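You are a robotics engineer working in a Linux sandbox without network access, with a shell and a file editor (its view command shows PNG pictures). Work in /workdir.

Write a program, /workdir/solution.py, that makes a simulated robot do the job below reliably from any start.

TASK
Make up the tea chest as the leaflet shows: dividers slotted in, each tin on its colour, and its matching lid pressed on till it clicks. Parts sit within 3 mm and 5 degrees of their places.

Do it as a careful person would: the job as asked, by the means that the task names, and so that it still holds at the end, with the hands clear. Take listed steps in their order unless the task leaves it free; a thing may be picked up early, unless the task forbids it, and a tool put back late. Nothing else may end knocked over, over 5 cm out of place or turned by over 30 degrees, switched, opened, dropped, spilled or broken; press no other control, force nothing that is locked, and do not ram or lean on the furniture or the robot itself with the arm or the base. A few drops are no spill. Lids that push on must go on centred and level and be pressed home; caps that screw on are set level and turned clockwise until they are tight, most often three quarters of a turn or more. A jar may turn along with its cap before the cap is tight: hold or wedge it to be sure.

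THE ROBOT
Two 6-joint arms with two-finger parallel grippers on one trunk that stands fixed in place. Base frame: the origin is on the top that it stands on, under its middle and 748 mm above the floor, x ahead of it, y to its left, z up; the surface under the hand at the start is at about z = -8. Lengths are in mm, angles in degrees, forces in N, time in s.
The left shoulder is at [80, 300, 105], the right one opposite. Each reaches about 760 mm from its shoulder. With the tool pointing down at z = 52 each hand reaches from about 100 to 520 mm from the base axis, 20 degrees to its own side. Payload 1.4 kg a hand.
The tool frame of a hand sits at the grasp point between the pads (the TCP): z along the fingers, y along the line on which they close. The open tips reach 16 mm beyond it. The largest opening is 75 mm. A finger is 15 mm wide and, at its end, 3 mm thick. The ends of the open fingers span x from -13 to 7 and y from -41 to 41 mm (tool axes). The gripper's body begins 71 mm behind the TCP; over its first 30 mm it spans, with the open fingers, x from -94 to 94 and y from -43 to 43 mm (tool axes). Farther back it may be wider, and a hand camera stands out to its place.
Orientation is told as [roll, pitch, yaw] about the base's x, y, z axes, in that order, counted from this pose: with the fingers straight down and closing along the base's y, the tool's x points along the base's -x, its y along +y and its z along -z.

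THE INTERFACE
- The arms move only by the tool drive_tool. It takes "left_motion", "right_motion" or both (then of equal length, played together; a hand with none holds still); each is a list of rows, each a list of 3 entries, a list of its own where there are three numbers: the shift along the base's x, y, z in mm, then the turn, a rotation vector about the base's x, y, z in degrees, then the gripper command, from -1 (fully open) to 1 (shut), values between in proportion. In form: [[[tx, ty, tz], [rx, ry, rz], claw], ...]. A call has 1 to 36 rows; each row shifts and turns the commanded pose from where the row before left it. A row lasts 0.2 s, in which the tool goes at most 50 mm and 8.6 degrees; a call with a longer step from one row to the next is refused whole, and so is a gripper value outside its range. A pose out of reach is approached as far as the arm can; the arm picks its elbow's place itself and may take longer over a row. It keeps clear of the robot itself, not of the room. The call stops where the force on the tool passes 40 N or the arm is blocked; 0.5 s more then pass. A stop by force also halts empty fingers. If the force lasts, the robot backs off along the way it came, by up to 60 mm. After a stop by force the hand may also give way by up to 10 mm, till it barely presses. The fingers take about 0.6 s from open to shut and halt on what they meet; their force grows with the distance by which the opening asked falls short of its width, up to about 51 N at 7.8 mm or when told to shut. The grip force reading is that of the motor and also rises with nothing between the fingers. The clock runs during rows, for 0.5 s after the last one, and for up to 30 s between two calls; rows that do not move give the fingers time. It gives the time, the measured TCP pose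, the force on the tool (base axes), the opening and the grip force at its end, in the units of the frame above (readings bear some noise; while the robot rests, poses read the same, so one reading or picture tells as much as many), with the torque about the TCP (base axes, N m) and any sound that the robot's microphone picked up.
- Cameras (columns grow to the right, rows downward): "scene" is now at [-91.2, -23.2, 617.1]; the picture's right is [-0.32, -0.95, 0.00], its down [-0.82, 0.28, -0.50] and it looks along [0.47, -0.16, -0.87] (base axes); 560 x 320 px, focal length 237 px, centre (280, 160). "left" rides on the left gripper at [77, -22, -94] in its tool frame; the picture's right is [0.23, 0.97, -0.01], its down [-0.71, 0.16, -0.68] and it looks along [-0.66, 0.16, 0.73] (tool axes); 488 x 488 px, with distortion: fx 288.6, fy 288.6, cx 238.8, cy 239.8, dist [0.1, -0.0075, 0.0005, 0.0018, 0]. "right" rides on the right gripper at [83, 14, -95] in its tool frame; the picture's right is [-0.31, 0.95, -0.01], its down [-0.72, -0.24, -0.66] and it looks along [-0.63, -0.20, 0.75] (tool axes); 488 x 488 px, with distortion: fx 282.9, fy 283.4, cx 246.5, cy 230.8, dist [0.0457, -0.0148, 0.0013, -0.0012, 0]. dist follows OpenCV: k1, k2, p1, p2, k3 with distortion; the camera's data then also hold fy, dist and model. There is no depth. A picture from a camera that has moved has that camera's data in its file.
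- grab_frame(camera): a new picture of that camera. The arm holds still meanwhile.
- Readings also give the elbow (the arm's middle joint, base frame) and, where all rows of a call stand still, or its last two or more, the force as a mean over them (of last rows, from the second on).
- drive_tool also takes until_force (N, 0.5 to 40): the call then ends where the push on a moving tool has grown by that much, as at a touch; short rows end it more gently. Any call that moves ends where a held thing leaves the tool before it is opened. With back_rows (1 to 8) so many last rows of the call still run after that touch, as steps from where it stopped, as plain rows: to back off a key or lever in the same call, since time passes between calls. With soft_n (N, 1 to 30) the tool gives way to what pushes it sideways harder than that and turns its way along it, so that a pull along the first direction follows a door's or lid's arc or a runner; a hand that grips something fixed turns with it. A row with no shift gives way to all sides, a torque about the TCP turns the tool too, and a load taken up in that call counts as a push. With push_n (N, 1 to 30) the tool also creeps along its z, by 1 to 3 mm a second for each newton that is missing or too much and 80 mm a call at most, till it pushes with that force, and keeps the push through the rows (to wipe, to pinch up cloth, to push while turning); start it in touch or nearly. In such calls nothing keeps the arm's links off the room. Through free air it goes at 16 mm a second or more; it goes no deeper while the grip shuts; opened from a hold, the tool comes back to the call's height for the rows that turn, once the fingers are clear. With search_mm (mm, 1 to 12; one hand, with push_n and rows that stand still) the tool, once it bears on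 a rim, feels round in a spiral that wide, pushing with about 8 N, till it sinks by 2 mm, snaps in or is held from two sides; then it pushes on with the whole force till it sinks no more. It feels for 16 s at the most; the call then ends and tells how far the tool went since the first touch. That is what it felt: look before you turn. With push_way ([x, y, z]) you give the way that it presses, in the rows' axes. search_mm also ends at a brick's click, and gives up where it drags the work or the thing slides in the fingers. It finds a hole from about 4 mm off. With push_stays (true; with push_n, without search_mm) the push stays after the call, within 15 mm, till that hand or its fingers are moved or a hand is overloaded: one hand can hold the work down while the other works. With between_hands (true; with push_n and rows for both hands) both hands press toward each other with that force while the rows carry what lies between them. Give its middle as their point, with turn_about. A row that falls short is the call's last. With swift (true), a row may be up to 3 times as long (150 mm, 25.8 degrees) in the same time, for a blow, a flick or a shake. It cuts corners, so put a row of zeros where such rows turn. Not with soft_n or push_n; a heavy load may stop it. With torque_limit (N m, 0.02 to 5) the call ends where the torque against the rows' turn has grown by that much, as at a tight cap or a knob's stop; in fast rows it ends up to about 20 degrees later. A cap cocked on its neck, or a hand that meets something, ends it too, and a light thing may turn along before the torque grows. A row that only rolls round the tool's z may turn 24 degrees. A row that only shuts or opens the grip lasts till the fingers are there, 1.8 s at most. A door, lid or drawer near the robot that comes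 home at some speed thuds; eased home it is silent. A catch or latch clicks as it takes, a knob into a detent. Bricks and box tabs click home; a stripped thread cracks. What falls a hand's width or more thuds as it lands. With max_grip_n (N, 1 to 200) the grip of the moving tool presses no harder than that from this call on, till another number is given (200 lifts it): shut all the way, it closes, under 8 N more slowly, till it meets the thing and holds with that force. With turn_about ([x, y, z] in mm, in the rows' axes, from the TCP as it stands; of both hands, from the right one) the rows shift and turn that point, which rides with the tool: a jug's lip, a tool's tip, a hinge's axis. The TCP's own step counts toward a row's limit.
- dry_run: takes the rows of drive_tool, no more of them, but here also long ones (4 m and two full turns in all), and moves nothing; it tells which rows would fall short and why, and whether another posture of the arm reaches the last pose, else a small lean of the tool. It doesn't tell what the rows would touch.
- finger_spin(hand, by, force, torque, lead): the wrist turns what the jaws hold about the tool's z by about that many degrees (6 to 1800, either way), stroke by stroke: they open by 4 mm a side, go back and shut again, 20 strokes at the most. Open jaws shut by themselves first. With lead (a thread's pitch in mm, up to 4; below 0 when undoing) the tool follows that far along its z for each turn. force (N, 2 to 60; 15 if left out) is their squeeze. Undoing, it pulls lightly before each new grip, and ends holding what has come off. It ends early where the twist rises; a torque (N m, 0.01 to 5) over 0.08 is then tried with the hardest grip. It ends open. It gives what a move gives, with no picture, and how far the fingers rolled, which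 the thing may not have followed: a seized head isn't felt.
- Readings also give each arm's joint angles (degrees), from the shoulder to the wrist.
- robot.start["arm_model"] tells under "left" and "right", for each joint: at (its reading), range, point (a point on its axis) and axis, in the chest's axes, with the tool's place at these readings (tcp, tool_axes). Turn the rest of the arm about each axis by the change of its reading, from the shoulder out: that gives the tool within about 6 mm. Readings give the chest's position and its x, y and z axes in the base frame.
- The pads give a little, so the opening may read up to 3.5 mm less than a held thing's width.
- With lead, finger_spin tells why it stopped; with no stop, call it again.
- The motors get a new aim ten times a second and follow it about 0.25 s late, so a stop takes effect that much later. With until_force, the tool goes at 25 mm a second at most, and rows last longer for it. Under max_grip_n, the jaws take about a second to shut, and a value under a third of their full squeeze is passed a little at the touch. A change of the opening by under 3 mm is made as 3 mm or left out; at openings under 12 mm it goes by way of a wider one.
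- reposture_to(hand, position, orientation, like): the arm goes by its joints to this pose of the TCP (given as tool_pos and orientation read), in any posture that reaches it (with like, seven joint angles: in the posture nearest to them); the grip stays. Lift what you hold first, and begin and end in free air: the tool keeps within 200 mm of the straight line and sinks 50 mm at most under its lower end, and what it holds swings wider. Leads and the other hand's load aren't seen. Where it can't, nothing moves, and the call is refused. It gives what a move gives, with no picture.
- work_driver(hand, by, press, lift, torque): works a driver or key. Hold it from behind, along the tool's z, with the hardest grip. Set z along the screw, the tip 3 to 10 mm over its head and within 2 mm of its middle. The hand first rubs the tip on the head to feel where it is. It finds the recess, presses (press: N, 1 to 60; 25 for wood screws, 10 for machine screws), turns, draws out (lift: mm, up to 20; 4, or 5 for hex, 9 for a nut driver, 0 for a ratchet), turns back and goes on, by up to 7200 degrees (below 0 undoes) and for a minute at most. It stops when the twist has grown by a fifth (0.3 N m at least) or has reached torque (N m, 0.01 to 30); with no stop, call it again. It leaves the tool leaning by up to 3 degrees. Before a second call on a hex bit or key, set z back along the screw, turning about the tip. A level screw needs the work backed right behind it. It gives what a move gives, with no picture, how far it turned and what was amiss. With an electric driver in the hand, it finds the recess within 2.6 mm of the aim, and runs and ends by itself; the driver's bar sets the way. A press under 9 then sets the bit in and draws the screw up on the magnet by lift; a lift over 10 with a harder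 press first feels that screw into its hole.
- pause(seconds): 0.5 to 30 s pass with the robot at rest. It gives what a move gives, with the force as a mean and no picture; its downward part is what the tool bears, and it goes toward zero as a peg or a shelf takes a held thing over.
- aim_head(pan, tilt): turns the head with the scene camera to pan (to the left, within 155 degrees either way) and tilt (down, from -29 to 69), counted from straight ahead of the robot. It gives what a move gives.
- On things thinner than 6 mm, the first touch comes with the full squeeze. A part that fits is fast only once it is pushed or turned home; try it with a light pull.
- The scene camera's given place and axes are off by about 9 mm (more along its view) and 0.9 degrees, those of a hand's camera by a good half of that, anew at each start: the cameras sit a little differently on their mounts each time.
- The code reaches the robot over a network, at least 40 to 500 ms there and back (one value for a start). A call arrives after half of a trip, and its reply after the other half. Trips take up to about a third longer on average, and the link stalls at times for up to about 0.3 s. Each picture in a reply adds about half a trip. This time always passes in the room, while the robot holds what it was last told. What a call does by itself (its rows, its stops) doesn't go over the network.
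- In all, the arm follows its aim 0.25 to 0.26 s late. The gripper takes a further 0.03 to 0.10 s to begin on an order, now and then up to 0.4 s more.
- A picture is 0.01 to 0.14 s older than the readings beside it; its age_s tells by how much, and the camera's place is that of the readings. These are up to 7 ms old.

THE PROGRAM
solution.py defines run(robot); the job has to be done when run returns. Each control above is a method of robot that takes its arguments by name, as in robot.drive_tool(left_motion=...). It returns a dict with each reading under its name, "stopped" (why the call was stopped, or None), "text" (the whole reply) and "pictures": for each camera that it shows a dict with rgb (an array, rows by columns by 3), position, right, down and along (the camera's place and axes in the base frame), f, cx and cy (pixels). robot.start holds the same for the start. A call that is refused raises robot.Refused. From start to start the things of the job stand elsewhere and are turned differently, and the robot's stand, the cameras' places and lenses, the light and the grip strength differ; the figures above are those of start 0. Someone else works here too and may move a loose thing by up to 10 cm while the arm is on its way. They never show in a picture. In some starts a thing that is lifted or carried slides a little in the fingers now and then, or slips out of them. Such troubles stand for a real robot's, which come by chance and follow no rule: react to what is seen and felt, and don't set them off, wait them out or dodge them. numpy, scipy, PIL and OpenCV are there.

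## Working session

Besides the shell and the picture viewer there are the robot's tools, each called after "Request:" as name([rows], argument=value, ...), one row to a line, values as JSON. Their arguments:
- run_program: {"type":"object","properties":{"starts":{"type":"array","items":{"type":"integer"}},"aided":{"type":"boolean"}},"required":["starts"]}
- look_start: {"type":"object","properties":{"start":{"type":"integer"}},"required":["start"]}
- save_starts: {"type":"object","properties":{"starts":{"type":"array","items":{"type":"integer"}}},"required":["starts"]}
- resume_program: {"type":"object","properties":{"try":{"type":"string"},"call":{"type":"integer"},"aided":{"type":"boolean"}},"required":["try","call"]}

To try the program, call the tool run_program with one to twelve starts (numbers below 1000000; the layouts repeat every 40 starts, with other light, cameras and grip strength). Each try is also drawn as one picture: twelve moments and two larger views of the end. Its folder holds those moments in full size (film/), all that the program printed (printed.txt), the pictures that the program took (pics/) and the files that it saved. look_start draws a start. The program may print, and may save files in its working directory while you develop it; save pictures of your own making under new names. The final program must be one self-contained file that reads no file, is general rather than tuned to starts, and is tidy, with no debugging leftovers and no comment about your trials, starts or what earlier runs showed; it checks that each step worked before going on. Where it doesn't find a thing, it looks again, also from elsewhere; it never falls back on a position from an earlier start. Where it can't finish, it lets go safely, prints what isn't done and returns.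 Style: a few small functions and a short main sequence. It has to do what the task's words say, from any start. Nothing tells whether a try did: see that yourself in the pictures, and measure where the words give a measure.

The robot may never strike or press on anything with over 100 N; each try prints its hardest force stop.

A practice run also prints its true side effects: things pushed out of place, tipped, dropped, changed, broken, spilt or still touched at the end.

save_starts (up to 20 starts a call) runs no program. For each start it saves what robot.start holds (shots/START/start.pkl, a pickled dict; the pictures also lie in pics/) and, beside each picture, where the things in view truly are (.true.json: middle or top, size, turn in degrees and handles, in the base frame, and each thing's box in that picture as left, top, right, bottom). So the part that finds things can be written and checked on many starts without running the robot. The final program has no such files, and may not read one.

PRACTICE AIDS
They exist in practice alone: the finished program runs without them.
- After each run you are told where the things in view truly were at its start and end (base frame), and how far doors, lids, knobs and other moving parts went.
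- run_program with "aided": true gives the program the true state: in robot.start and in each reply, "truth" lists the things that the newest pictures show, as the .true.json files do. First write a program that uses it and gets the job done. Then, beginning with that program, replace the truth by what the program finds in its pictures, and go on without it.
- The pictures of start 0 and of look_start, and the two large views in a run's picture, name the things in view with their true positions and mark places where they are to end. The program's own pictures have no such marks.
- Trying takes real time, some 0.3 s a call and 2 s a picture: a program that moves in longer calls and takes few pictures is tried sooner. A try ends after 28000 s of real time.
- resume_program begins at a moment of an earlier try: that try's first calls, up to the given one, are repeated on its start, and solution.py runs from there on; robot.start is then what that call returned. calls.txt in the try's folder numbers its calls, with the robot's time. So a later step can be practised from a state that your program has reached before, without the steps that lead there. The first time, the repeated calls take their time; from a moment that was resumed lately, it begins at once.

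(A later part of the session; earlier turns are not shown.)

View /workdir/pics/m.png

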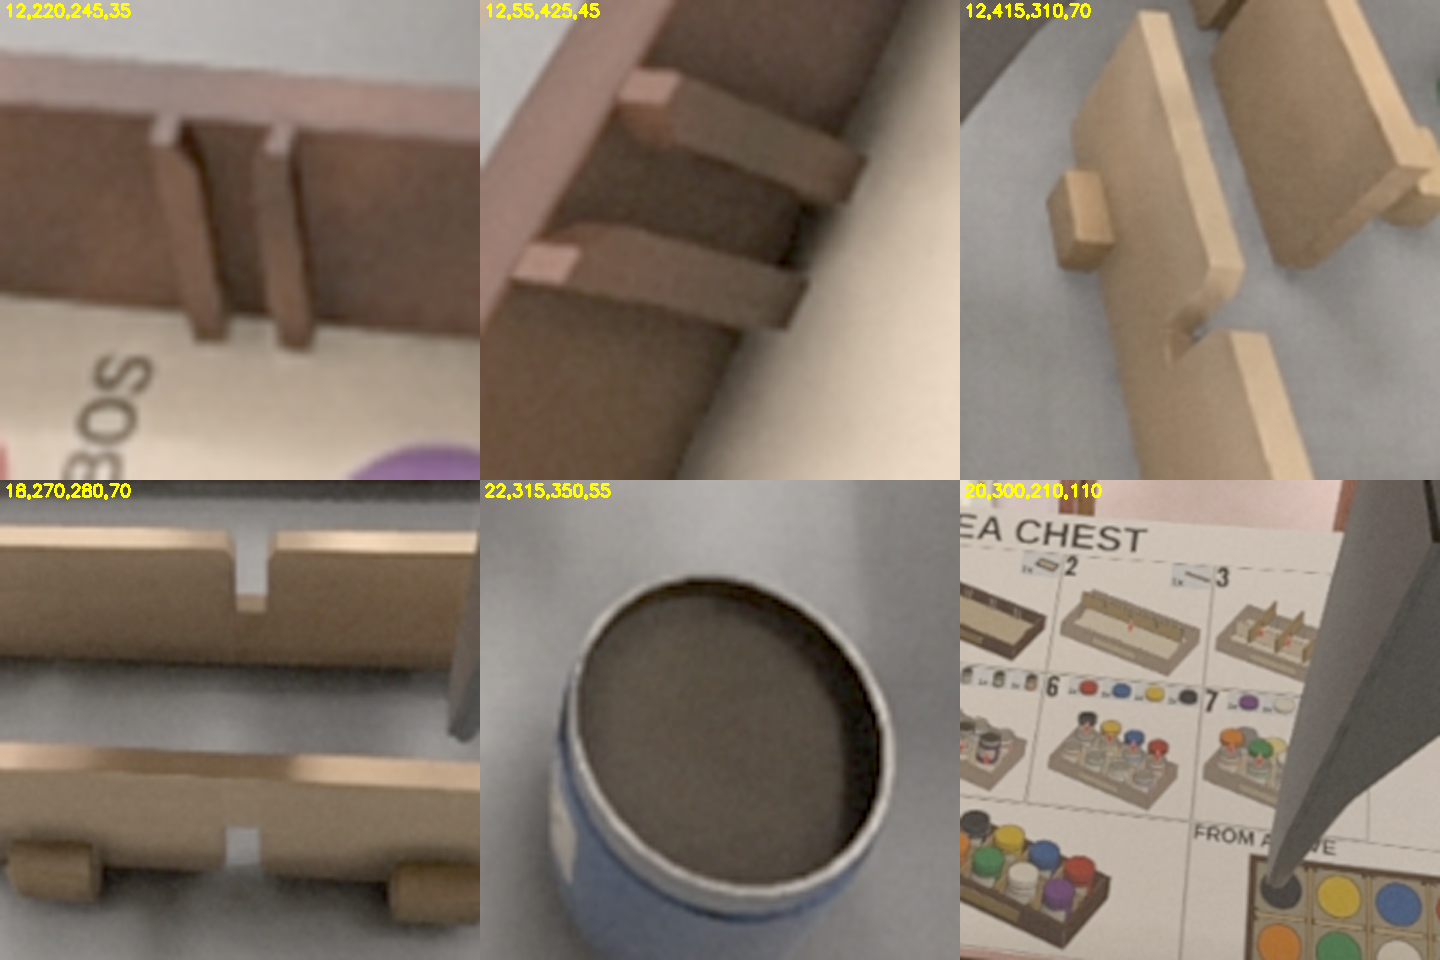

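```bash
cd /workdir; python3 - <<'EOF'
import pickle,numpy as np
np.set_printoptions(precision=2,suppress=True,linewidth=200)
rows=[];cams=[]
for s in range(44):
    st=pickle.load(open(f'shots/{s}/start.pkl','rb'))
    for h in('left','right'):
        m=st['arm_model'][h];P=np.array(m['point']);A=np.array(m['axis']);R=np.array(m['tool_axes']).T;t=np.array(m['tcp'])
        W=P[6]+A[6]*((P[5]-P[6])@A[6])
        rows.append([*P[0][:2]*[1,1 if h=='left' else -1],np.linalg.norm((P[1]-P[0])[:2]),np.linalg.norm(P[3]-P[1]),np.linalg.norm(P[4]-P[3]),np.linalg.norm(W-P[4]),(W-P[4])@A[5]*(1 if h=='left' else -1),*(R.T@(t-W)),st['chest position'][2]])
        p=st['pictures'][h]; 
        cams.append([*(R.T@(p['position']-t-[0,0,105])),*(R.T@p['along']),p['f'],p['dist'][0],*st['pictures']['scene']['position'],st['pictures']['scene']['f']])
rows=np.array(rows);print(rows.mean(0));print(rows.std(0))
cams=np.array(cams);print(cams.min(0));print(cams.max(0))
EOF
mkdir -p src; cat > src/kin.py <<'EOF'
import numpy as np
from scipy.spatial.transform import Rotation

DOWN = np.diag([-1.0, 1.0, -1.0])
UP = np.array([0.0, 0.0, 1.0])
SIDE = {"left": 1.0, "right": -1.0}
UPPER, FORE, WRIST, CRANK = 264.0, 252.24, 74.0, np.array([44.0, 0.0, 166.3])


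def turn(vector):
    return Rotation.from_rotvec(vector).as_matrix()


def rotvec(matrix):
    return Rotation.from_matrix(matrix).as_rotvec()


def rx(a):
    return np.array([[1, 0, 0], [0, np.cos(a), -np.sin(a)], [0, np.sin(a), np.cos(a)]])


def ry(a):
    return np.array([[np.cos(a), 0, np.sin(a)], [0, 1, 0], [-np.sin(a), 0, np.cos(a)]])


def rz(a):
    return np.array([[np.cos(a), -np.sin(a), 0], [np.sin(a), np.cos(a), 0], [0, 0, 1]])


def frame(position=(0, 0, 0), axes=np.eye(3)):
    pose = np.eye(4)
    pose[:3, :3], pose[:3, 3] = axes, position
    return pose


def forward(hand, q):
    """q: swing, lean of upper arm, of forearm and of wrist (each against the link before), side tilt, roll."""
    swing = rz(q[0])
    base = np.array([60.0, 300.0 * SIDE[hand], 105.0])
    points = [base, base + swing[:, 0] * 20]
    for lean, length in zip(np.cumsum(q[1:4]), (UPPER, FORE, WRIST)):
        link = swing @ ry(lean)
        points.append(points[-1] + link[:, 2] * length)
    axes = link @ rx(q[4]) @ rz(q[5])
    tool = frame(points[-1] + axes @ CRANK, axes)
    return tool, np.array(points + points[-1:]), np.array([UP] + [swing[:, 1]] * 3 + [link[:, 0], axes[:, 2]])


def jacobian(hand, q):
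    tool, points, axes = forward(hand, q)
    return np.hstack([np.cross(axes, tool[:3, 3] - points), axes]).T


def inverse(hand, tool):
    wrist = tool[:3, 3] - tool[:3, :3] @ CRANK - [60.0, 300.0 * SIDE[hand], 105.0]
    swing = np.arctan2(wrist[1], wrist[0])
    axes = rz(-swing) @ tool[:3, :3]
    lean = np.arctan2(axes[0, 2], axes[2, 2]) % (2 * np.pi)
    out = np.hypot(wrist[0], wrist[1]) - 20 - WRIST * np.sin(lean)
    up = wrist[2] - WRIST * np.cos(lean)
    bend = np.arccos(np.clip((out ** 2 + up ** 2 - UPPER ** 2 - FORE ** 2) / (2 * UPPER * FORE), -1, 1))
    shoulder = np.arctan2(out, up) - np.arctan2(FORE * np.sin(bend), UPPER + FORE * np.cos(bend))
    return np.array([swing, shoulder, bend, lean - shoulder - bend, -np.arcsin(np.clip(axes[1, 2], -1, 1)), np.arctan2(axes[1, 0], axes[1, 1])])


def read_pose(reply, hand):
    return frame(reply[hand + "_tool_pos"], Rotation.from_euler("xyz", reply[hand + "_orientation"], degrees=True).as_matrix() @ DOWN)
EOF
cd src; python3 - <<'EOF'
from kin import *
import pickle
np.set_printoptions(precision=2,suppress=True,linewidth=200)
for s in (0,7):
    st=pickle.load(open(f'../shots/{s}/start.pkl','rb'))
    for h in SIDE:
        T=read_pose(st,h);q=inverse(h,T);print(np.degrees(q),st['arm_model'][h]['at'],np.abs(forward(h,q)[0]-T).max())
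EOF
```

```text
[ 60.   300.    20.   264.03 252.25  74.    -0.01  44.     0.   166.3  105.  ]
[0.   0.   0.01 0.03 0.04 0.04 0.04 0.04 0.04 0.04 0.1 ]
[ 73.29 -23.07 -94.43  -0.71  -0.21   0.69 242.7    0.04 -97.2  -28.   609.3  190.8 ]
[ 87.4   24.06 -88.27  -0.56   0.19   0.81 331.7    0.1  -71.7   35.   636.   263.6 ]
[-0.52 24.98 63.19 92.51  0.71 -0.92] [0.54, 24.99, 0.0, 76.95, 78.76, 89.29, 0.9] 5.684341886080802e-14
[-62.43  22.45  65.94  91.54   0.5  -61.23] [-62.43, 22.46, 0.0, 79.75, 77.71, 90.53, -61.18] 1.1368683772161603e-13
[56.43 24.01 65.84 90.27 -0.53 55.43] [-56.44, 24.05, 0.0, 79.56, 76.53, 90.53, -55.42] 8.526512829121202e-14
[ 0.64 25.73 60.2  95.26 -0.62  0.84] [0.66, 25.81, 0.0, 73.84, 81.58, 89.35, 0.84] 5.684341886080802e-14
```

```bash
cd /workdir; cat > src/exp1.py <<'EOF'
import pickle
def run(robot):
    st=robot.start; rng=np.random.default_rng(1)
    cmd={h:read_pose(st,h) for h in SIDE}; log=[]; last={}
    def go(h,T,g=-1,still=1,tag=''):
        q0,q1=inverse(h,cmd[h]),inverse(h,T)
        n=int(max(np.linalg.norm(T[:3,3]-cmd[h][:3,3])/25,np.degrees(np.abs(q1-q0).max())/4,np.degrees(np.linalg.norm(rotvec(T[:3,:3]@cmd[h][:3,:3].T)))/6))+1
        d=T[:3,3]-cmd[h][:3,3]; w=np.degrees(rotvec(T[:3,:3]@cmd[h][:3,:3].T))
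        rows=[[list(d/n),list(w/n),g]]*n+[[[0,0,0],[0,0,0],g]]*still
        for i in range(0,len(rows),36): r=robot.drive_tool(**{h+'_motion':rows[i:i+36]})
        cmd[h]=T; last['r']=r
        if r['stopped']: print('STOP',r['stopped'])
        log.append(('go',tag,h,T,r))
    def pic(c,tag=''):
        r=robot.grab_frame(camera=c); log.append(('pic',tag,c,r,last['r']))
    L=[t for t in st['truth'] if t['name']=='long divider'][0]
    yaw=np.radians((L['yaw'])%180-90); C=np.array([*L['centre'][:2],0])+rz(yaw)@[125,0,0]
    def P(off,y,tilt=(0,0)): return frame(C+rz(yaw)@off,turn([*np.radians(tilt),0])@rz(np.radians(y))@DOWN)
    h='left'
    T0=P([-40,30,110],-40); go(h,T0); pic(h)
    q0=inverse(h,T0)
    if abs(L['centre'][0]-275)<2:
      for j in range(6):
        a=np.radians([.25,.4,.4,.7,.7,.7][j])
        for k in list(range(1,7))+list(range(5,-7,-1))+list(range(-5,1)):
            q=q0.copy(); q[j]+=k*a; go(h,forward(h,q)[0],still=2,tag=f'j{j}')
            if k%2==0: pic(h,f'j{j}')
    for h in SIDE:
        s=SIDE[h]; n=0
        while n<22:
            y=rng.uniform(-100,10)*s
            T=P(np.array([*(rng.uniform(-35,35,2)-rng.uniform(20,70)*np.array([np.cos(np.radians(y)),np.sin(np.radians(y))])),rng.uniform(100,160)])+[-15,0,0],y,rng.uniform(-12,12,2))
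            q=np.degrees(inverse(h,T))
            if q[2]<20 or q[3]>99: continue
            go(h,T,still=2,tag='rnd',g=[-1,-.2,.8][n%3]); pic(h,'rnd'); n+=1
        go(h,frame([300,s*280,150],DOWN))
    pickle.dump(log,open('log.pkl','wb'))
EOF
cat src/kin.py src/exp1.py > solution.py
```

```text
(no output)
```

Request:
run_program(starts=[6,8,17], aided=true)

```text
start 6: the program ran to its end; ended at 338 s after 308 calls; force stops 0; side effects: none; picture: runs/006_start6/film.png
truly, at the start (base frame, mm): long divider middle [275.0, 52.0, 23.0], turned 94.0 degrees; short divider middle [216.0, 186.0, 23.0], turned 94.0 degrees; short divider middle [227.0, 48.0, 23.0], turned 94.0 degrees; short divider middle [254.0, -88.0, 23.0], turned 94.0 degrees; black tea tin middle [458.0, 386.0, 32.0], turned -83.0 degrees; yellow tea tin middle [293.0, 323.0, 32.0], turned 173.0 degrees; blue tea tin middle [285.0, 231.0, 32.0], turned 153.0 degrees; orange tea tin middle [444.0, 264.0, 32.0], turned 41.0 degrees; green tea tin middle [329.0, 452.0, 22.0], turned 15.0 degrees; white tea tin middle [354.0, 298.0, 32.0], turned -12.0 degrees; black tin lid middle [331.0, -377.0, -1.0], turned -175.0 degrees; yellow tin lid middle [466.0, -286.0, 10.0], turned 42.0 degrees; blue tin lid middle [339.0, -263.0, 10.0], turned -141.0 degrees; red tin lid middle [299.0, -178.0, 10.0], turned 158.0 degrees; orange tin lid middle [482.0, -372.0, -1.0], turned -123.0 degrees; green tin lid middle [192.0, -80.0, 10.0], turned -163.0 degrees
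truly, at the end (base frame, mm): long divider middle [275.0, 52.0, 23.0], turned 94.0 degrees; short divider middle [216.0, 186.0, 23.0], turned 94.0 degrees; short divider middle [227.0, 48.0, 23.0], turned 94.0 degrees; short divider middle [254.0, -88.0, 23.0], turned 94.0 degrees; black tea tin middle [458.0, 386.0, 32.0], turned -83.0 degrees; yellow tea tin middle [293.0, 323.0, 32.0], turned 173.0 degrees; blue tea tin middle [285.0, 231.0, 32.0], turned 153.0 degrees; red tea tin middle [247.0, 452.0, 22.0], turned -104.0 degrees; orange tea tin middle [444.0, 264.0, 32.0], turned 41.0 degrees; green tea tin middle [329.0, 452.0, 22.0], turned 15.0 degrees; white tea tin middle [354.0, 298.0, 32.0], turned -12.0 degrees; black tin lid middle [331.0, -377.0, -1.0], turned -175.0 degrees; yellow tin lid middle [466.0, -286.0, 10.0], turned 42.0 degrees; blue tin lid middle [339.0, -263.0, 10.0], turned -141.0 degrees; red tin lid middle [299.0, -178.0, 10.0], turned 158.0 degrees; orange tin lid middle [482.0, -372.0, -1.0], turned -123.0 degrees

start 8: the program ran to its end; ended at 156 s after 92 calls; force stops 0; side effects: none; picture: runs/006_start8/film.png
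truly, at the start (base frame, mm): long divider middle [263.0, 28.0, 28.0], turned 94.0 degrees; short divider middle [207.0, 161.0, 28.0], turned 94.0 degrees; short divider middle [216.0, 25.0, 28.0], turned 94.0 degrees; short divider middle [226.0, -112.0, 28.0], turned 94.0 degrees; black tea tin middle [313.0, 233.0, 37.0], turned -166.0 degrees; yellow tea tin middle [457.0, 445.0, 27.0], turned -88.0 degrees; blue tea tin middle [214.0, 276.0, 37.0], turned 106.0 degrees; red tea tin middle [403.0, 223.0, 37.0], turned 55.0 degrees; orange tea tin middle [287.0, 301.0, 37.0], turned -33.0 degrees; green tea tin middle [135.0, 216.0, 32.0], turned 104.0 degrees; white tea tin middle [409.0, 381.0, 37.0], turned -87.0 degrees; black tin lid middle [467.0, -316.0, 15.0], turned 136.0 degrees; yellow tin lid middle [350.0, -267.0, 15.0], turned -152.0 degrees; blue tin lid middle [401.0, -123.0, 15.0], turned 155.0 degrees; red tin lid middle [469.0, -160.0, 15.0], turned -107.0 degrees; orange tin lid middle [289.0, -155.0, 15.0], turned -40.0 degrees
truly, at the end (base frame, mm): long divider middle [263.0, 28.0, 28.0], turned 94.0 degrees; short divider middle [207.0, 161.0, 28.0], turned 94.0 degrees; short divider middle [216.0, 25.0, 28.0], turned 94.0 degrees; short divider middle [226.0, -112.0, 28.0], turned 94.0 degrees; black tea tin middle [313.0, 233.0, 37.0], turned -166.0 degrees; blue tea tin middle [214.0, 276.0, 37.0], turned 106.0 degrees; red tea tin middle [403.0, 223.0, 37.0], turned 55.0 degrees; orange tea tin middle [287.0, 301.0, 37.0], turned -33.0 degrees; green tea tin middle [135.0, 216.0, 32.0], turned 104.0 degrees; white tea tin middle [409.0, 381.0, 37.0], turned -87.0 degrees; purple tea tin middle [221.0, 436.0, 27.0], turned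 37.0 degrees; black tin lid middle [467.0, -316.0, 15.0], turned 136.0 degrees; yellow tin lid middle [350.0, -267.0, 15.0], turned -152.0 degrees; blue tin lid middle [401.0, -123.0, 15.0], turned 155.0 degrees; red tin lid middle [469.0, -160.0, 15.0], turned -107.0 degrees; orange tin lid middle [289.0, -155.0, 15.0], turned -40.0 degrees

start 17: the program ran to its end; ended at 159 s after 92 calls; force stops 0; side effects: none; picture: runs/006_start17/film.png
truly, at the start (base frame, mm): long divider middle [284.0, 28.0, 25.0], turned 88.0 degrees; short divider middle [238.0, 174.0, 25.0], turned 121.0 degrees; short divider middle [234.0, 29.0, 25.0], turned 88.0 degrees; short divider middle [230.0, -115.0, 25.0], turned 88.0 degrees; black tea tin middle [416.0, 406.0, 35.0], turned 161.0 degrees; yellow tea tin middle [333.0, 292.0, 35.0], turned -80.0 degrees; blue tea tin middle [391.0, 313.0, 35.0], turned -65.0 degrees; red tea tin middle [198.0, 270.0, 35.0], turned -15.0 degrees; orange tea tin middle [496.0, 393.0, 35.0], turned 6.0 degrees; green tea tin middle [146.0, 146.0, 15.0], turned 82.0 degrees; white tea tin middle [221.0, 342.0, 35.0], turned 51.0 degrees; purple tea tin middle [433.0, 208.0, 35.0], turned -56.0 degrees; yellow tin lid middle [409.0, -189.0, 11.0], turned -64.0 degrees; blue tin lid middle [320.0, -233.0, 11.0], turned 108.0 degrees; red tin lid middle [393.0, -304.0, 11.0], turned -123.0 degrees; orange tin lid middle [189.0, -199.0, 11.0], turned 34.0 degrees
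truly, at the end (base frame, mm): long divider middle [284.0, 28.0, 25.0], turned 88.0 degrees; short divider middle [238.0, 174.0, 25.0], turned 121.0 degrees; short divider middle [234.0, 29.0, 25.0], turned 88.0 degrees; short divider middle [230.0, -115.0, 25.0], turned 88.0 degrees; black tea tin middle [416.0, 406.0, 35.0], turned 161.0 degrees; yellow tea tin middle [333.0, 292.0, 35.0], turned -80.0 degrees; blue tea tin middle [391.0, 313.0, 35.0], turned -65.0 degrees; red tea tin middle [198.0, 270.0, 35.0], turned -15.0 degrees; orange tea tin middle [496.0, 393.0, 35.0], turned 6.0 degrees; green tea tin middle [146.0, 146.0, 15.0], turned 82.0 degrees; white tea tin middle [221.0, 342.0, 35.0], turned 51.0 degrees; purple tea tin middle [433.0, 208.0, 35.0], turned -56.0 degrees; yellow tin lid middle [409.0, -189.0, 11.0], turned -64.0 degrees; blue tin lid middle [320.0, -233.0, 11.0], turned 108.0 degrees; red tin lid middle [393.0, -304.0, 11.0], turned -123.0 degrees; orange tin lid middle [189.0, -199.0, 11.0], turned 34.0 degrees
```

```bash
cd /workdir; ls -la --time-style=full-iso runs/*/log.pkl; df -h . | tail -1
```

```text
-rw-r--r-- 1 agent agent  9688078 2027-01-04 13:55:50.395863188 +0000 runs/005_start6/log.pkl
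-rw-r--r-- 1 agent agent 32493269 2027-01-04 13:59:27.911872363 +0000 runs/006_start17/log.pkl
-rw-r--r-- 1 agent agent 84796779 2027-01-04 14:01:28.795877461 +0000 runs/006_start6/log.pkl
-rw-r--r-- 1 agent agent 32493066 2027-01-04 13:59:28.503872388 +0000 runs/006_start8/log.pkl
/dev/vda        252G  1.7G   80G   3% /
```

```bash
cd /workdir/src; python3 -c "import matplotlib" ; python3 -c "import torch"; python3 -c "import sklearn"; cat > ../tools/plot.py <<'EOF'
import cv2,numpy as np
COL=[(200,0,0),(0,0,220),(0,150,0),(0,140,200),(160,0,160),(0,0,0)]
def panel(series,title='',w=330,h=230,line=True):
    im=np.full((h,w,3),255,np.uint8)
    X=np.concatenate([s[0] for s in series]);Y=np.concatenate([s[1] for s in series])
    x0,x1,y0,y1=np.nanmin(X),np.nanmax(X)+1e-9,np.nanmin(Y),np.nanmax(Y)+1e-9
    for k,(x,y) in enumerate(series):
        P=np.c_[40+(np.array(x)-x0)/(x1-x0)*(w-48),h-18-(np.array(y)-y0)/(y1-y0)*(h-38)].astype(np.int32)
        if line: cv2.polylines(im,[P],False,COL[k%6],1,cv2.LINE_AA)
        for p in P: cv2.circle(im,tuple(map(int,p)),1 if line else 2,COL[k%6],-1)
    for t,p in((f'{y1:.3g}',(0,24)),(f'{y0:.3g}',(0,h-18)),(f'{x0:.3g}',(36,h-4)),(f'{x1:.3g}',(w-40,h-4)),(title,(60,11))): cv2.putText(im,t,p,0,.38,(0,0,0),1,cv2.LINE_AA)
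    return im
def grid(ims,cols,f='/workdir/pics/m.png'):
    ims=list(ims)
    while len(ims)%cols: ims.append(ims[0]*0)
    cv2.imwrite(f,np.vstack([np.hstack(ims[i:i+cols]) for i in range(0,len(ims),cols)]))
EOF
PYTHONPATH=../tools python3 - <<'EOF'
from kin import *
from plot import *
import pickle
np.set_printoptions(precision=2,suppress=True,linewidth=200)
ims=[];ims2=[]
for s in (6,8,17):
  log=pickle.load(open(f'../runs/006_start{s}/log.pkl','rb'))
  for h in SIDE:
    G=[l for l in log if l[0]=='go' and l[2]==h]
    qc=np.array([inverse(h,l[3]) for l in G]);qm=np.array([inverse(h,read_pose(l[4],h)) for l in G])
    tau=np.array([jacobian(h,q).T@np.r_[np.array(l[4][h+'_contact_force'])/1000,l[4][h+'_torque']] for l,q in zip(G,qm)])
    out=[]
    for j in range(6):
        A=np.c_[qm[:,j]-qc[:,j],np.ones(len(G))];c=np.linalg.lstsq(A,tau[:,j],rcond=None)[0];out.append([*c,(A@c-tau[:,j]).std(),np.degrees(A[:,0].min()),np.degrees(A[:,0].max())])
        if s==6 and h=='left':
            m=np.array([l[1]==f'j{j}' for l in G])
            ims.append(panel([(np.degrees(qc[m,j]),np.degrees(qm[m,j]))],f'j{j} meas vs cmd'))
            ims2.append(panel([(np.degrees(A[:,0]),tau[:,j])],f'j{j} tau vs err',line=False))
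    print(s,h);print(np.array(out).T)
grid(ims+ims2,6)
EOF
```

```text
Traceback (most recent call last):
  File "<string>", line 1, in <module>
    import matplotlib
ModuleNotFoundError: No module named 'matplotlib'
Traceback (most recent call last):
  File "<string>", line 1, in <module>
    import torch
ModuleNotFoundError: No module named 'torch'
Traceback (most recent call last):
  File "<string>", line 1, in <module>
    import sklearn
ModuleNotFoundError: No module named 'sklearn'
Traceback (most recent call last):
  File "<stdin>", line 2, in <module>
  File "/workdir/tools/plot.py", line 1, in <module>
    import cv2,numpy as np
ModuleNotFoundError: No module named 'cv2'
```

View /workdir/pics/m.png

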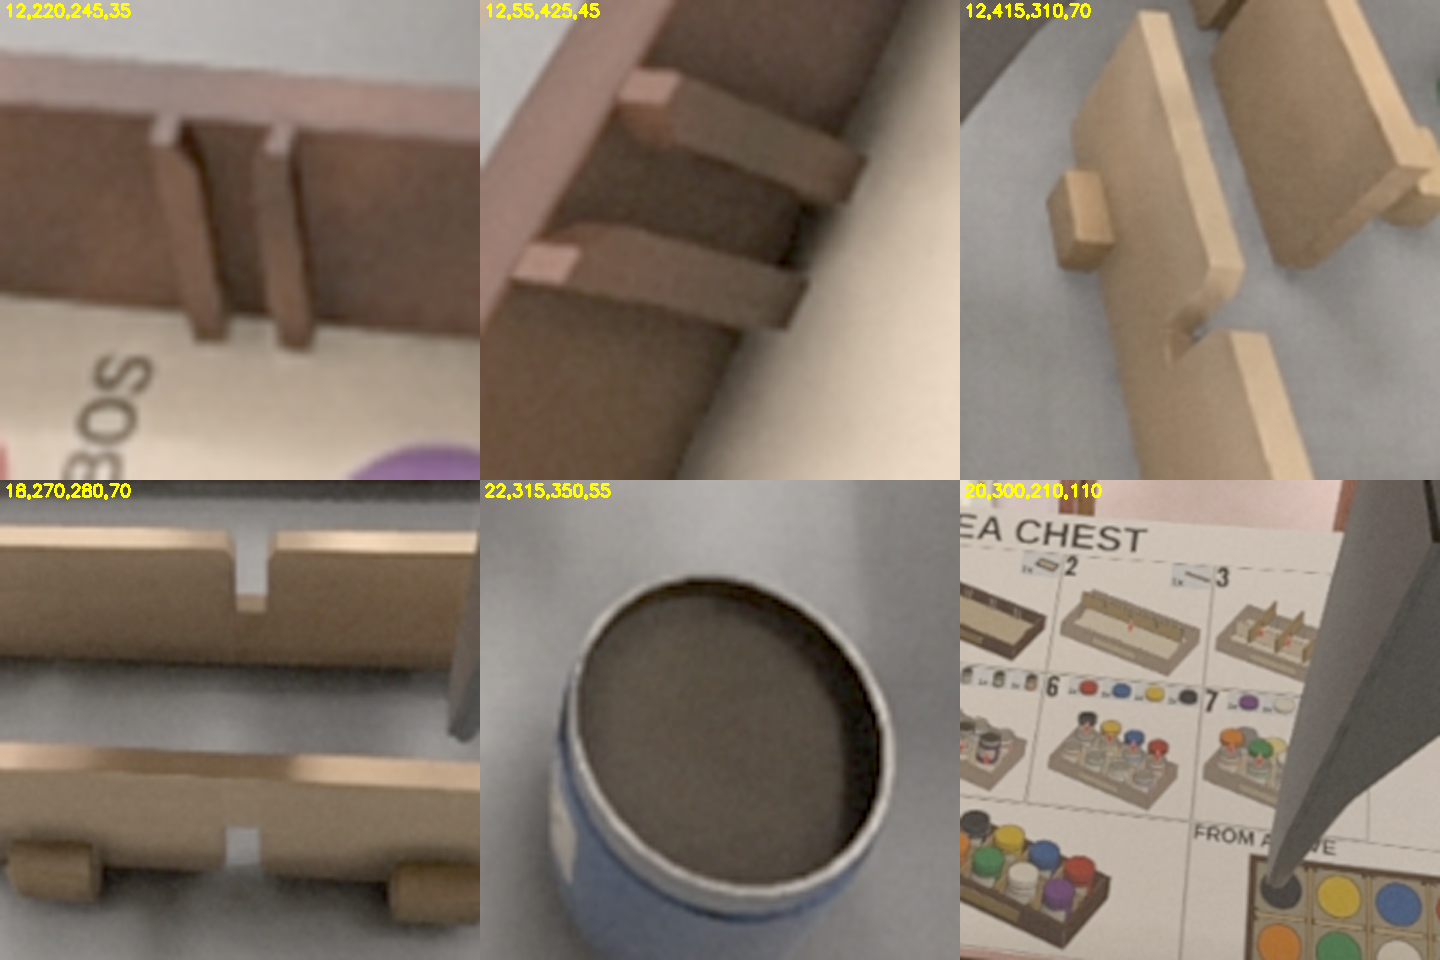

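```bash
cd /workdir/src; mv ../tools/plot.py .; python3 - <<'EOF'
from kin import *
from plot import *
import pickle
np.set_printoptions(precision=2,suppress=True,linewidth=200)
ims=[];ims2=[]
for s in (6,8,17):
  log=pickle.load(open(f'../runs/006_start{s}/log.pkl','rb'))
  for h in SIDE:
    G=[l for l in log if l[0]=='go' and l[2]==h]
    qc=np.array([inverse(h,l[3]) for l in G]);qm=np.array([inverse(h,read_pose(l[4],h)) for l in G])
    tau=np.array([jacobian(h,q).T@np.r_[np.array(l[4][h+'_contact_force'])/1000,l[4][h+'_torque']] for l,q in zip(G,qm)])
    out=[]
    for j in range(6):
        A=np.c_[qm[:,j]-qc[:,j],np.ones(len(G))];c=np.linalg.lstsq(A,tau[:,j],rcond=None)[0];out.append([*c,(A@c-tau[:,j]).std(),np.degrees(A[:,0].min()),np.degrees(A[:,0].max())])
        if s==6 and h=='left':
            m=np.array([l[1]==f'j{j}' for l in G])
            ims.append(panel([(np.degrees(qc[m,j]),np.degrees(qm[m,j]))],f'j{j} meas vs cmd'))
            ims2.append(panel([(np.degrees(A[:,0]),tau[:,j])],f'j{j} tau vs err',line=False))
    print(s,h);print(np.array(out).T)
grid(ims+ims2,6)
EOF
```

```text
6 left
[[ 37.22 -17.51 109.53 -33.29   4.87   6.56]
 [  0.05   0.07   0.06   0.29   0.09  -0.01]
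 [  0.22   0.6    0.8    0.99   0.13   0.08]
 [ -0.7   -1.54  -1.13  -1.41  -1.16  -1.28]
 [  0.54   2.17   1.84   1.16   1.1    1.08]]
6 right
[[  0.37  -0.13  -0.29  -0.08   0.01  -0.05]
 [  0.01   0.15  -0.2   -0.29   0.01  -0.08]
 [  0.62   1.14   2.53   2.04   0.13   0.23]
 [ -5.46 -21.28 -20.73 -36.12  -4.23 -83.44]
 [ 12.14  12.55  42.65   5.71  16.16   0.98]]
8 left
[[ 42.82 -33.29 131.63 -60.83  -0.58   4.7 ]
 [ -0.09   0.23   0.71  -0.08  -0.04   0.05]
 [  0.37   0.51   0.88   1.45   0.13   0.17]
 [ -0.52  -1.03  -1.63  -0.93  -1.14  -1.09]
 [  0.63   2.35   0.94   1.31   0.97   0.76]]
8 right
[[  1.48  -5.07   1.41   0.4   -0.39   0.1 ]
 [  0.02   0.3   -0.35  -0.42  -0.01   0.06]
 [  0.5    1.12   2.6    2.12   0.16   0.21]
 [ -5.33  -3.36 -29.09 -24.04  -1.04 -62.9 ]
 [  6.58  18.51  16.86   5.85  12.77   1.09]]
17 left
[[ 37.55 -41.3  144.79 -45.43  -1.64   2.87]
 [ -0.13  -0.14  -1.97  -0.58   0.     0.01]
 [  0.4    0.72   1.24   1.92   0.13   0.21]
 [ -0.36  -1.69  -0.56  -1.62  -0.8   -0.84]
 [  0.76   1.64   2.26   0.73   0.98   0.96]]
17 right
[[ -0.41  -3.38   2.38  -1.06  -0.33  -0.04]
 [ -0.13   0.16  -0.22  -0.21   0.05  -0.02]
 [  0.44   0.96   2.54   2.13   0.12   0.26]
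 [-13.02 -15.04 -24.48 -33.43  -8.02 -67.9 ]
 [  4.1   15.63  34.99   3.91  13.28   1.13]]
```

View /workdir/pics/m.png

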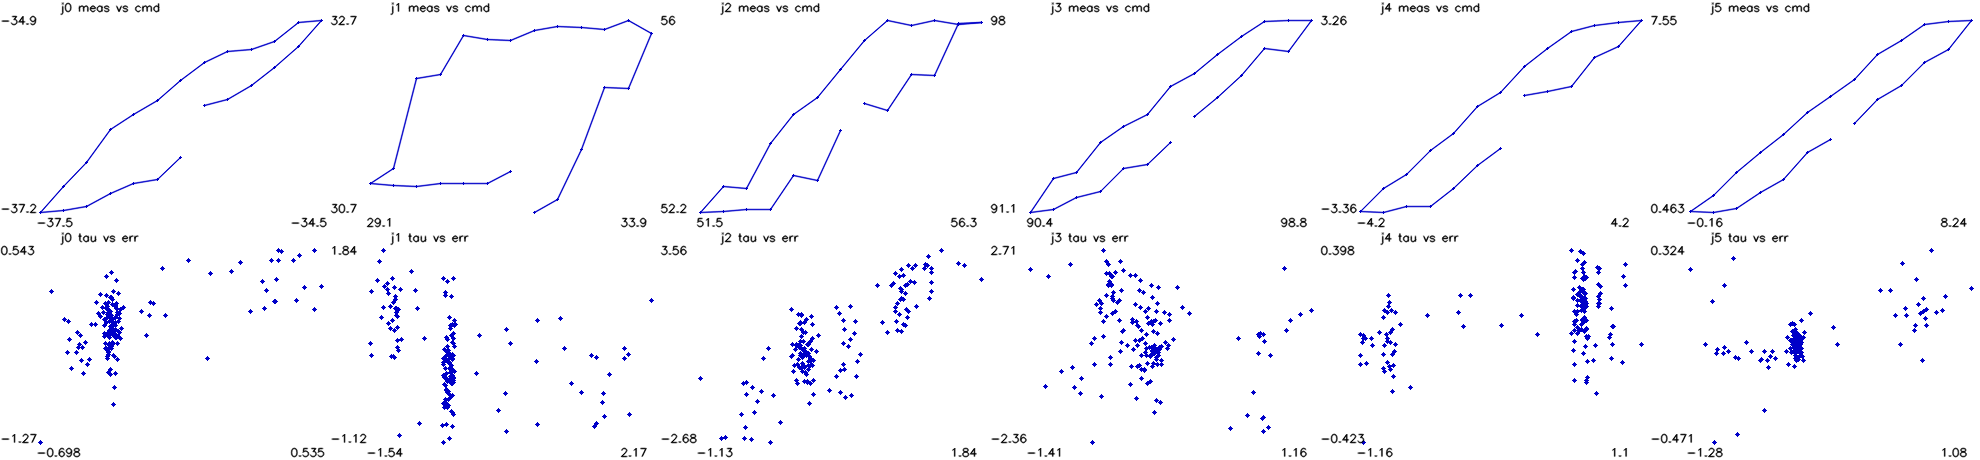

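```bash
cd /workdir/src; python3 - <<'EOF'
from kin import *
import pickle
np.set_printoptions(precision=2,suppress=True,linewidth=200)
log=pickle.load(open(f'../runs/006_start6/log.pkl','rb'))
h='right'
for l in [l for l in log if l[0]=='go' and l[2]==h][:6]:
    print(np.degrees(inverse(h,l[3])),np.degrees(inverse(h,read_pose(l[4],h))),[x for x in l[4]['text'].split('\n') if not x.startswith(('left_','right_','chest','head','clock'))])
h='left'
for l in [l for l in log if l[0]=='go' and l[1]=='j1'][:18:2]:
    print(np.degrees(inverse(h,read_pose(l[4],h))-inverse(h,l[3])),l[4]['left_contact_force'],l[4]['left_torque'])
print(l[4]['text'][-420:])
EOF
```

```text
[54.17 39.65 39.7  93.91  4.11 35.98] [54.22 38.01 41.19 92.84  3.15 35.55] ["right joints allow a turn about the tool's z of: [80.0, -160.0]"]
[ 41.01  41.83  39.75  98.93 -10.86   9.5 ] [ 41.24  40.15  41.34  97.61 -10.    10.4 ] ["right joints allow a turn about the tool's z of: [110.0, -130.0]"]
[44.59 35.61 37.96 93.17 -3.07 20.99] [44.59 36.57 39.65 93.48 -3.79 20.71] ["right joints allow a turn about the tool's z of: [100.0, -140.0]"]
[ 46.37  24.39  57.12  84.63   1.71 -49.6 ] [ 46.07  26.02  56.54  85.65   0.56 -48.9 ] ["right joints allow a turn about the tool's z of: [170.0, -60.0]"]
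[48.68 29.89 56.1  86.4  -0.69 42.88] [48.58 30.86 55.3  87.26  0.19 42.28] ["right joints allow a turn about the tool's z of: [70.0, -170.0]"]
[50.37 22.23 56.27 85.4   0.91 30.39] [50.13 23.54 56.08 85.9   0.54 31.37] ["right joints allow a turn about the tool's z of: [90.0, -150.0]"]
[-0.57 -1.24  1.14 -0.55  0.62 -0.37] [-8.2, 5.5, -4.3] [-0.08, 0.02, 0.03]
[-0.56 -1.38  0.91 -0.49  0.59 -0.46] [-8.2, 3.9, -2.4] [-0.05, 0.03, 0.05]
[-0.5  -1.54  0.95 -0.57  0.65 -0.4 ] [-6.3, 3.3, -1.1] [-0.07, 0.06, 0.06]
[-0.54 -0.82  0.45 -0.29  0.62 -0.44] [-5.8, 3.3, -1.5] [-0.08, -0.02, 0.05]
[-0.52 -0.1   0.5  -0.35  0.62 -0.43] [-2.6, 0.7, -1.6] [-0.08, 0.0, 0.01]
[-0.44  0.67  0.45 -0.28  0.62 -0.44] [-1.0, 0.4, -2.2] [-0.05, 0.02, 0.04]
[-0.4   1.37  0.51 -0.34  0.63 -0.4 ] [1.9, -2.4, -0.8] [-0.06, -0.03, 0.02]
[-0.38  1.81  0.35 -0.22  0.55 -0.38] [3.7, -3.7, -0.6] [-0.08, 0.0, 0.04]
[-0.34  1.62  0.46 -0.44  0.62 -0.34] [3.6, -3.4, 0.2] [-0.1, 0.02, 0.03]
 [-0.8, -0.2, -0.5]
right_mean force: [0.19, 0.0, -0.18]
right_torque: [0.04, -0.03, -0.02]
right_opening: 74.9
right_grip_force: 0.1
right_joint angles: [0.6, 25.4, 0.0, 73.8, 81.3, 89.1, 0.9]
right_elbow: [193.1, -299.1, 343.0]
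left joints allow a turn about the tool's z of: [120.0, -120.0]
chest position: [0.1, 0.0, 105.2]
chest axes: [[1.0, 0.0, 0.0], [0.0, 1.0, 0.0], [0.0, 0.0, 1.0]]
head pan, tilt: [10.5, 61.0]
```

```bash
cd /workdir/src; python3 - <<'EOF'
from kin import *
import pickle
np.set_printoptions(precision=1,suppress=True,linewidth=200)
for s in (6,8,17):
  log=pickle.load(open(f'../runs/006_start{s}/log.pkl','rb'))
  h='right';n=0
  G=[l for l in log if l[0]=='go' and l[2]==h]
  for i,l in enumerate(G):
    a,b=np.degrees(inverse(h,l[3])),np.degrees(inverse(h,read_pose(l[4],h)))
    if np.abs(a-b).max()>3 and n<2:
        n+=1;print(s,i,G[i-1][3][:3,3],l[3][:3,3],l[4]['right_tool_pos'],a,b,[x for x in l[4]['text'].split('\n') if not x.startswith(('left_','right_','chest','head','clock'))],list(l[4])[-8:])
EOF
```

```text
6 10 [366.1  29.7 112.9] [295.1  46.8 131.2] [356.0, 34.4, 123.6] [ 46.5  37.8  41.1  98.3 -11.9  52. ] [ 51.7  46.3  25.4  99.8   2.5 -23.9] ['right hand out of reach, approached as far as the arm can: row 6 (row 6: joint 4 at its end (1 is at the shoulder); short by 4.0 mm and 4.0 degrees)', "right joints allow a turn about the tool's z of: [10.0, -90.0]"] ['right_elbow', 'right hand out of reach, approached as far as the arm can', "right joints allow a turn about the tool's z of", 'chest position', 'chest axes', 'head pan, tilt', 'truth', 'pictures']
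6 11 [295.1  46.8 131.2] [299.6  39.4 127.3] [353.8, 24.3, 100.1] [53.2 33.9 45.1 93.2  6.3 42. ] [ 57.8  36.3  51.6  82.2  18.3 -34.1] ["right joints allow a turn about the tool's z of: [160.0, -80.0]"] ['right_joint angles', 'right_elbow', "right joints allow a turn about the tool's z of", 'chest position', 'chest axes', 'head pan, tilt', 'truth', 'pictures']
8 17 [354.1   5.7 112.9] [388.6   5.4 100.7] [392.0, 6.2, 108.5] [ 45.6  47.9  28.   97.2   2.3 -19.4] [ 45.6  48.7  24.7  99.    2.5 -21. ] ["right joints allow a turn about the tool's z of: [140.0, -100.0]"] ['right_joint angles', 'right_elbow', "right joints allow a turn about the tool's z of", 'chest position', 'chest axes', 'head pan, tilt', 'truth', 'pictures']
8 18 [388.6   5.4 100.7] [283.1  22.8 131.2] [379.5, 12.9, 109.4] [ 45.4  30.4  52.9  94.1 -11.9  50.8] [ 45.6  48.9  23.8 100.    0.8  -9.2] ['right hand out of reach, approached as far as the arm can: row 4 (row 4: joint 4 at its end (1 is at the shoulder); short by 6.0 mm and 4.0 degrees)', "right joints allow a turn about the tool's z of: [130.0, -110.0]"] ['right_elbow', 'right hand out of reach, approached as far as the arm can', "right joints allow a turn about the tool's z of", 'chest position', 'chest axes', 'head pan, tilt', 'truth', 'pictures']
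17 15 [406.5  -7.6 100.7] [303.5  20.7 131.2] [398.2, -3.7, 108.3] [ 43.2  34.3  46.9  96.8 -12.   48.6] [ 43.2  49.9  22.4 100.7   1.3 -15.4] ['right hand out of reach, approached as far as the arm can: row 3 (row 3: joint 4 at its end (1 is at the shoulder); short by 6.0 mm and 4.0 degrees)', "right joints allow a turn about the tool's z of: [130.0, -100.0]"] ['right_elbow', 'right hand out of reach, approached as far as the arm can', "right joints allow a turn about the tool's z of", 'chest position', 'chest axes', 'head pan, tilt', 'truth', 'pictures']
17 16 [303.5  20.7 131.2] [307.2  12.9 127.3] [398.2, -12.4, 89.4] [50.2 29.2 52.4 90.3  5.8 38.9] [ 48.7  36.1  53.2  77.9  16.3 -25.2] ["right joints allow a turn about the tool's z of: [150.0, -90.0]"] ['right_joint angles', 'right_elbow', "right joints allow a turn about the tool's z of", 'chest position', 'chest axes', 'head pan, tilt', 'truth', 'pictures']
```

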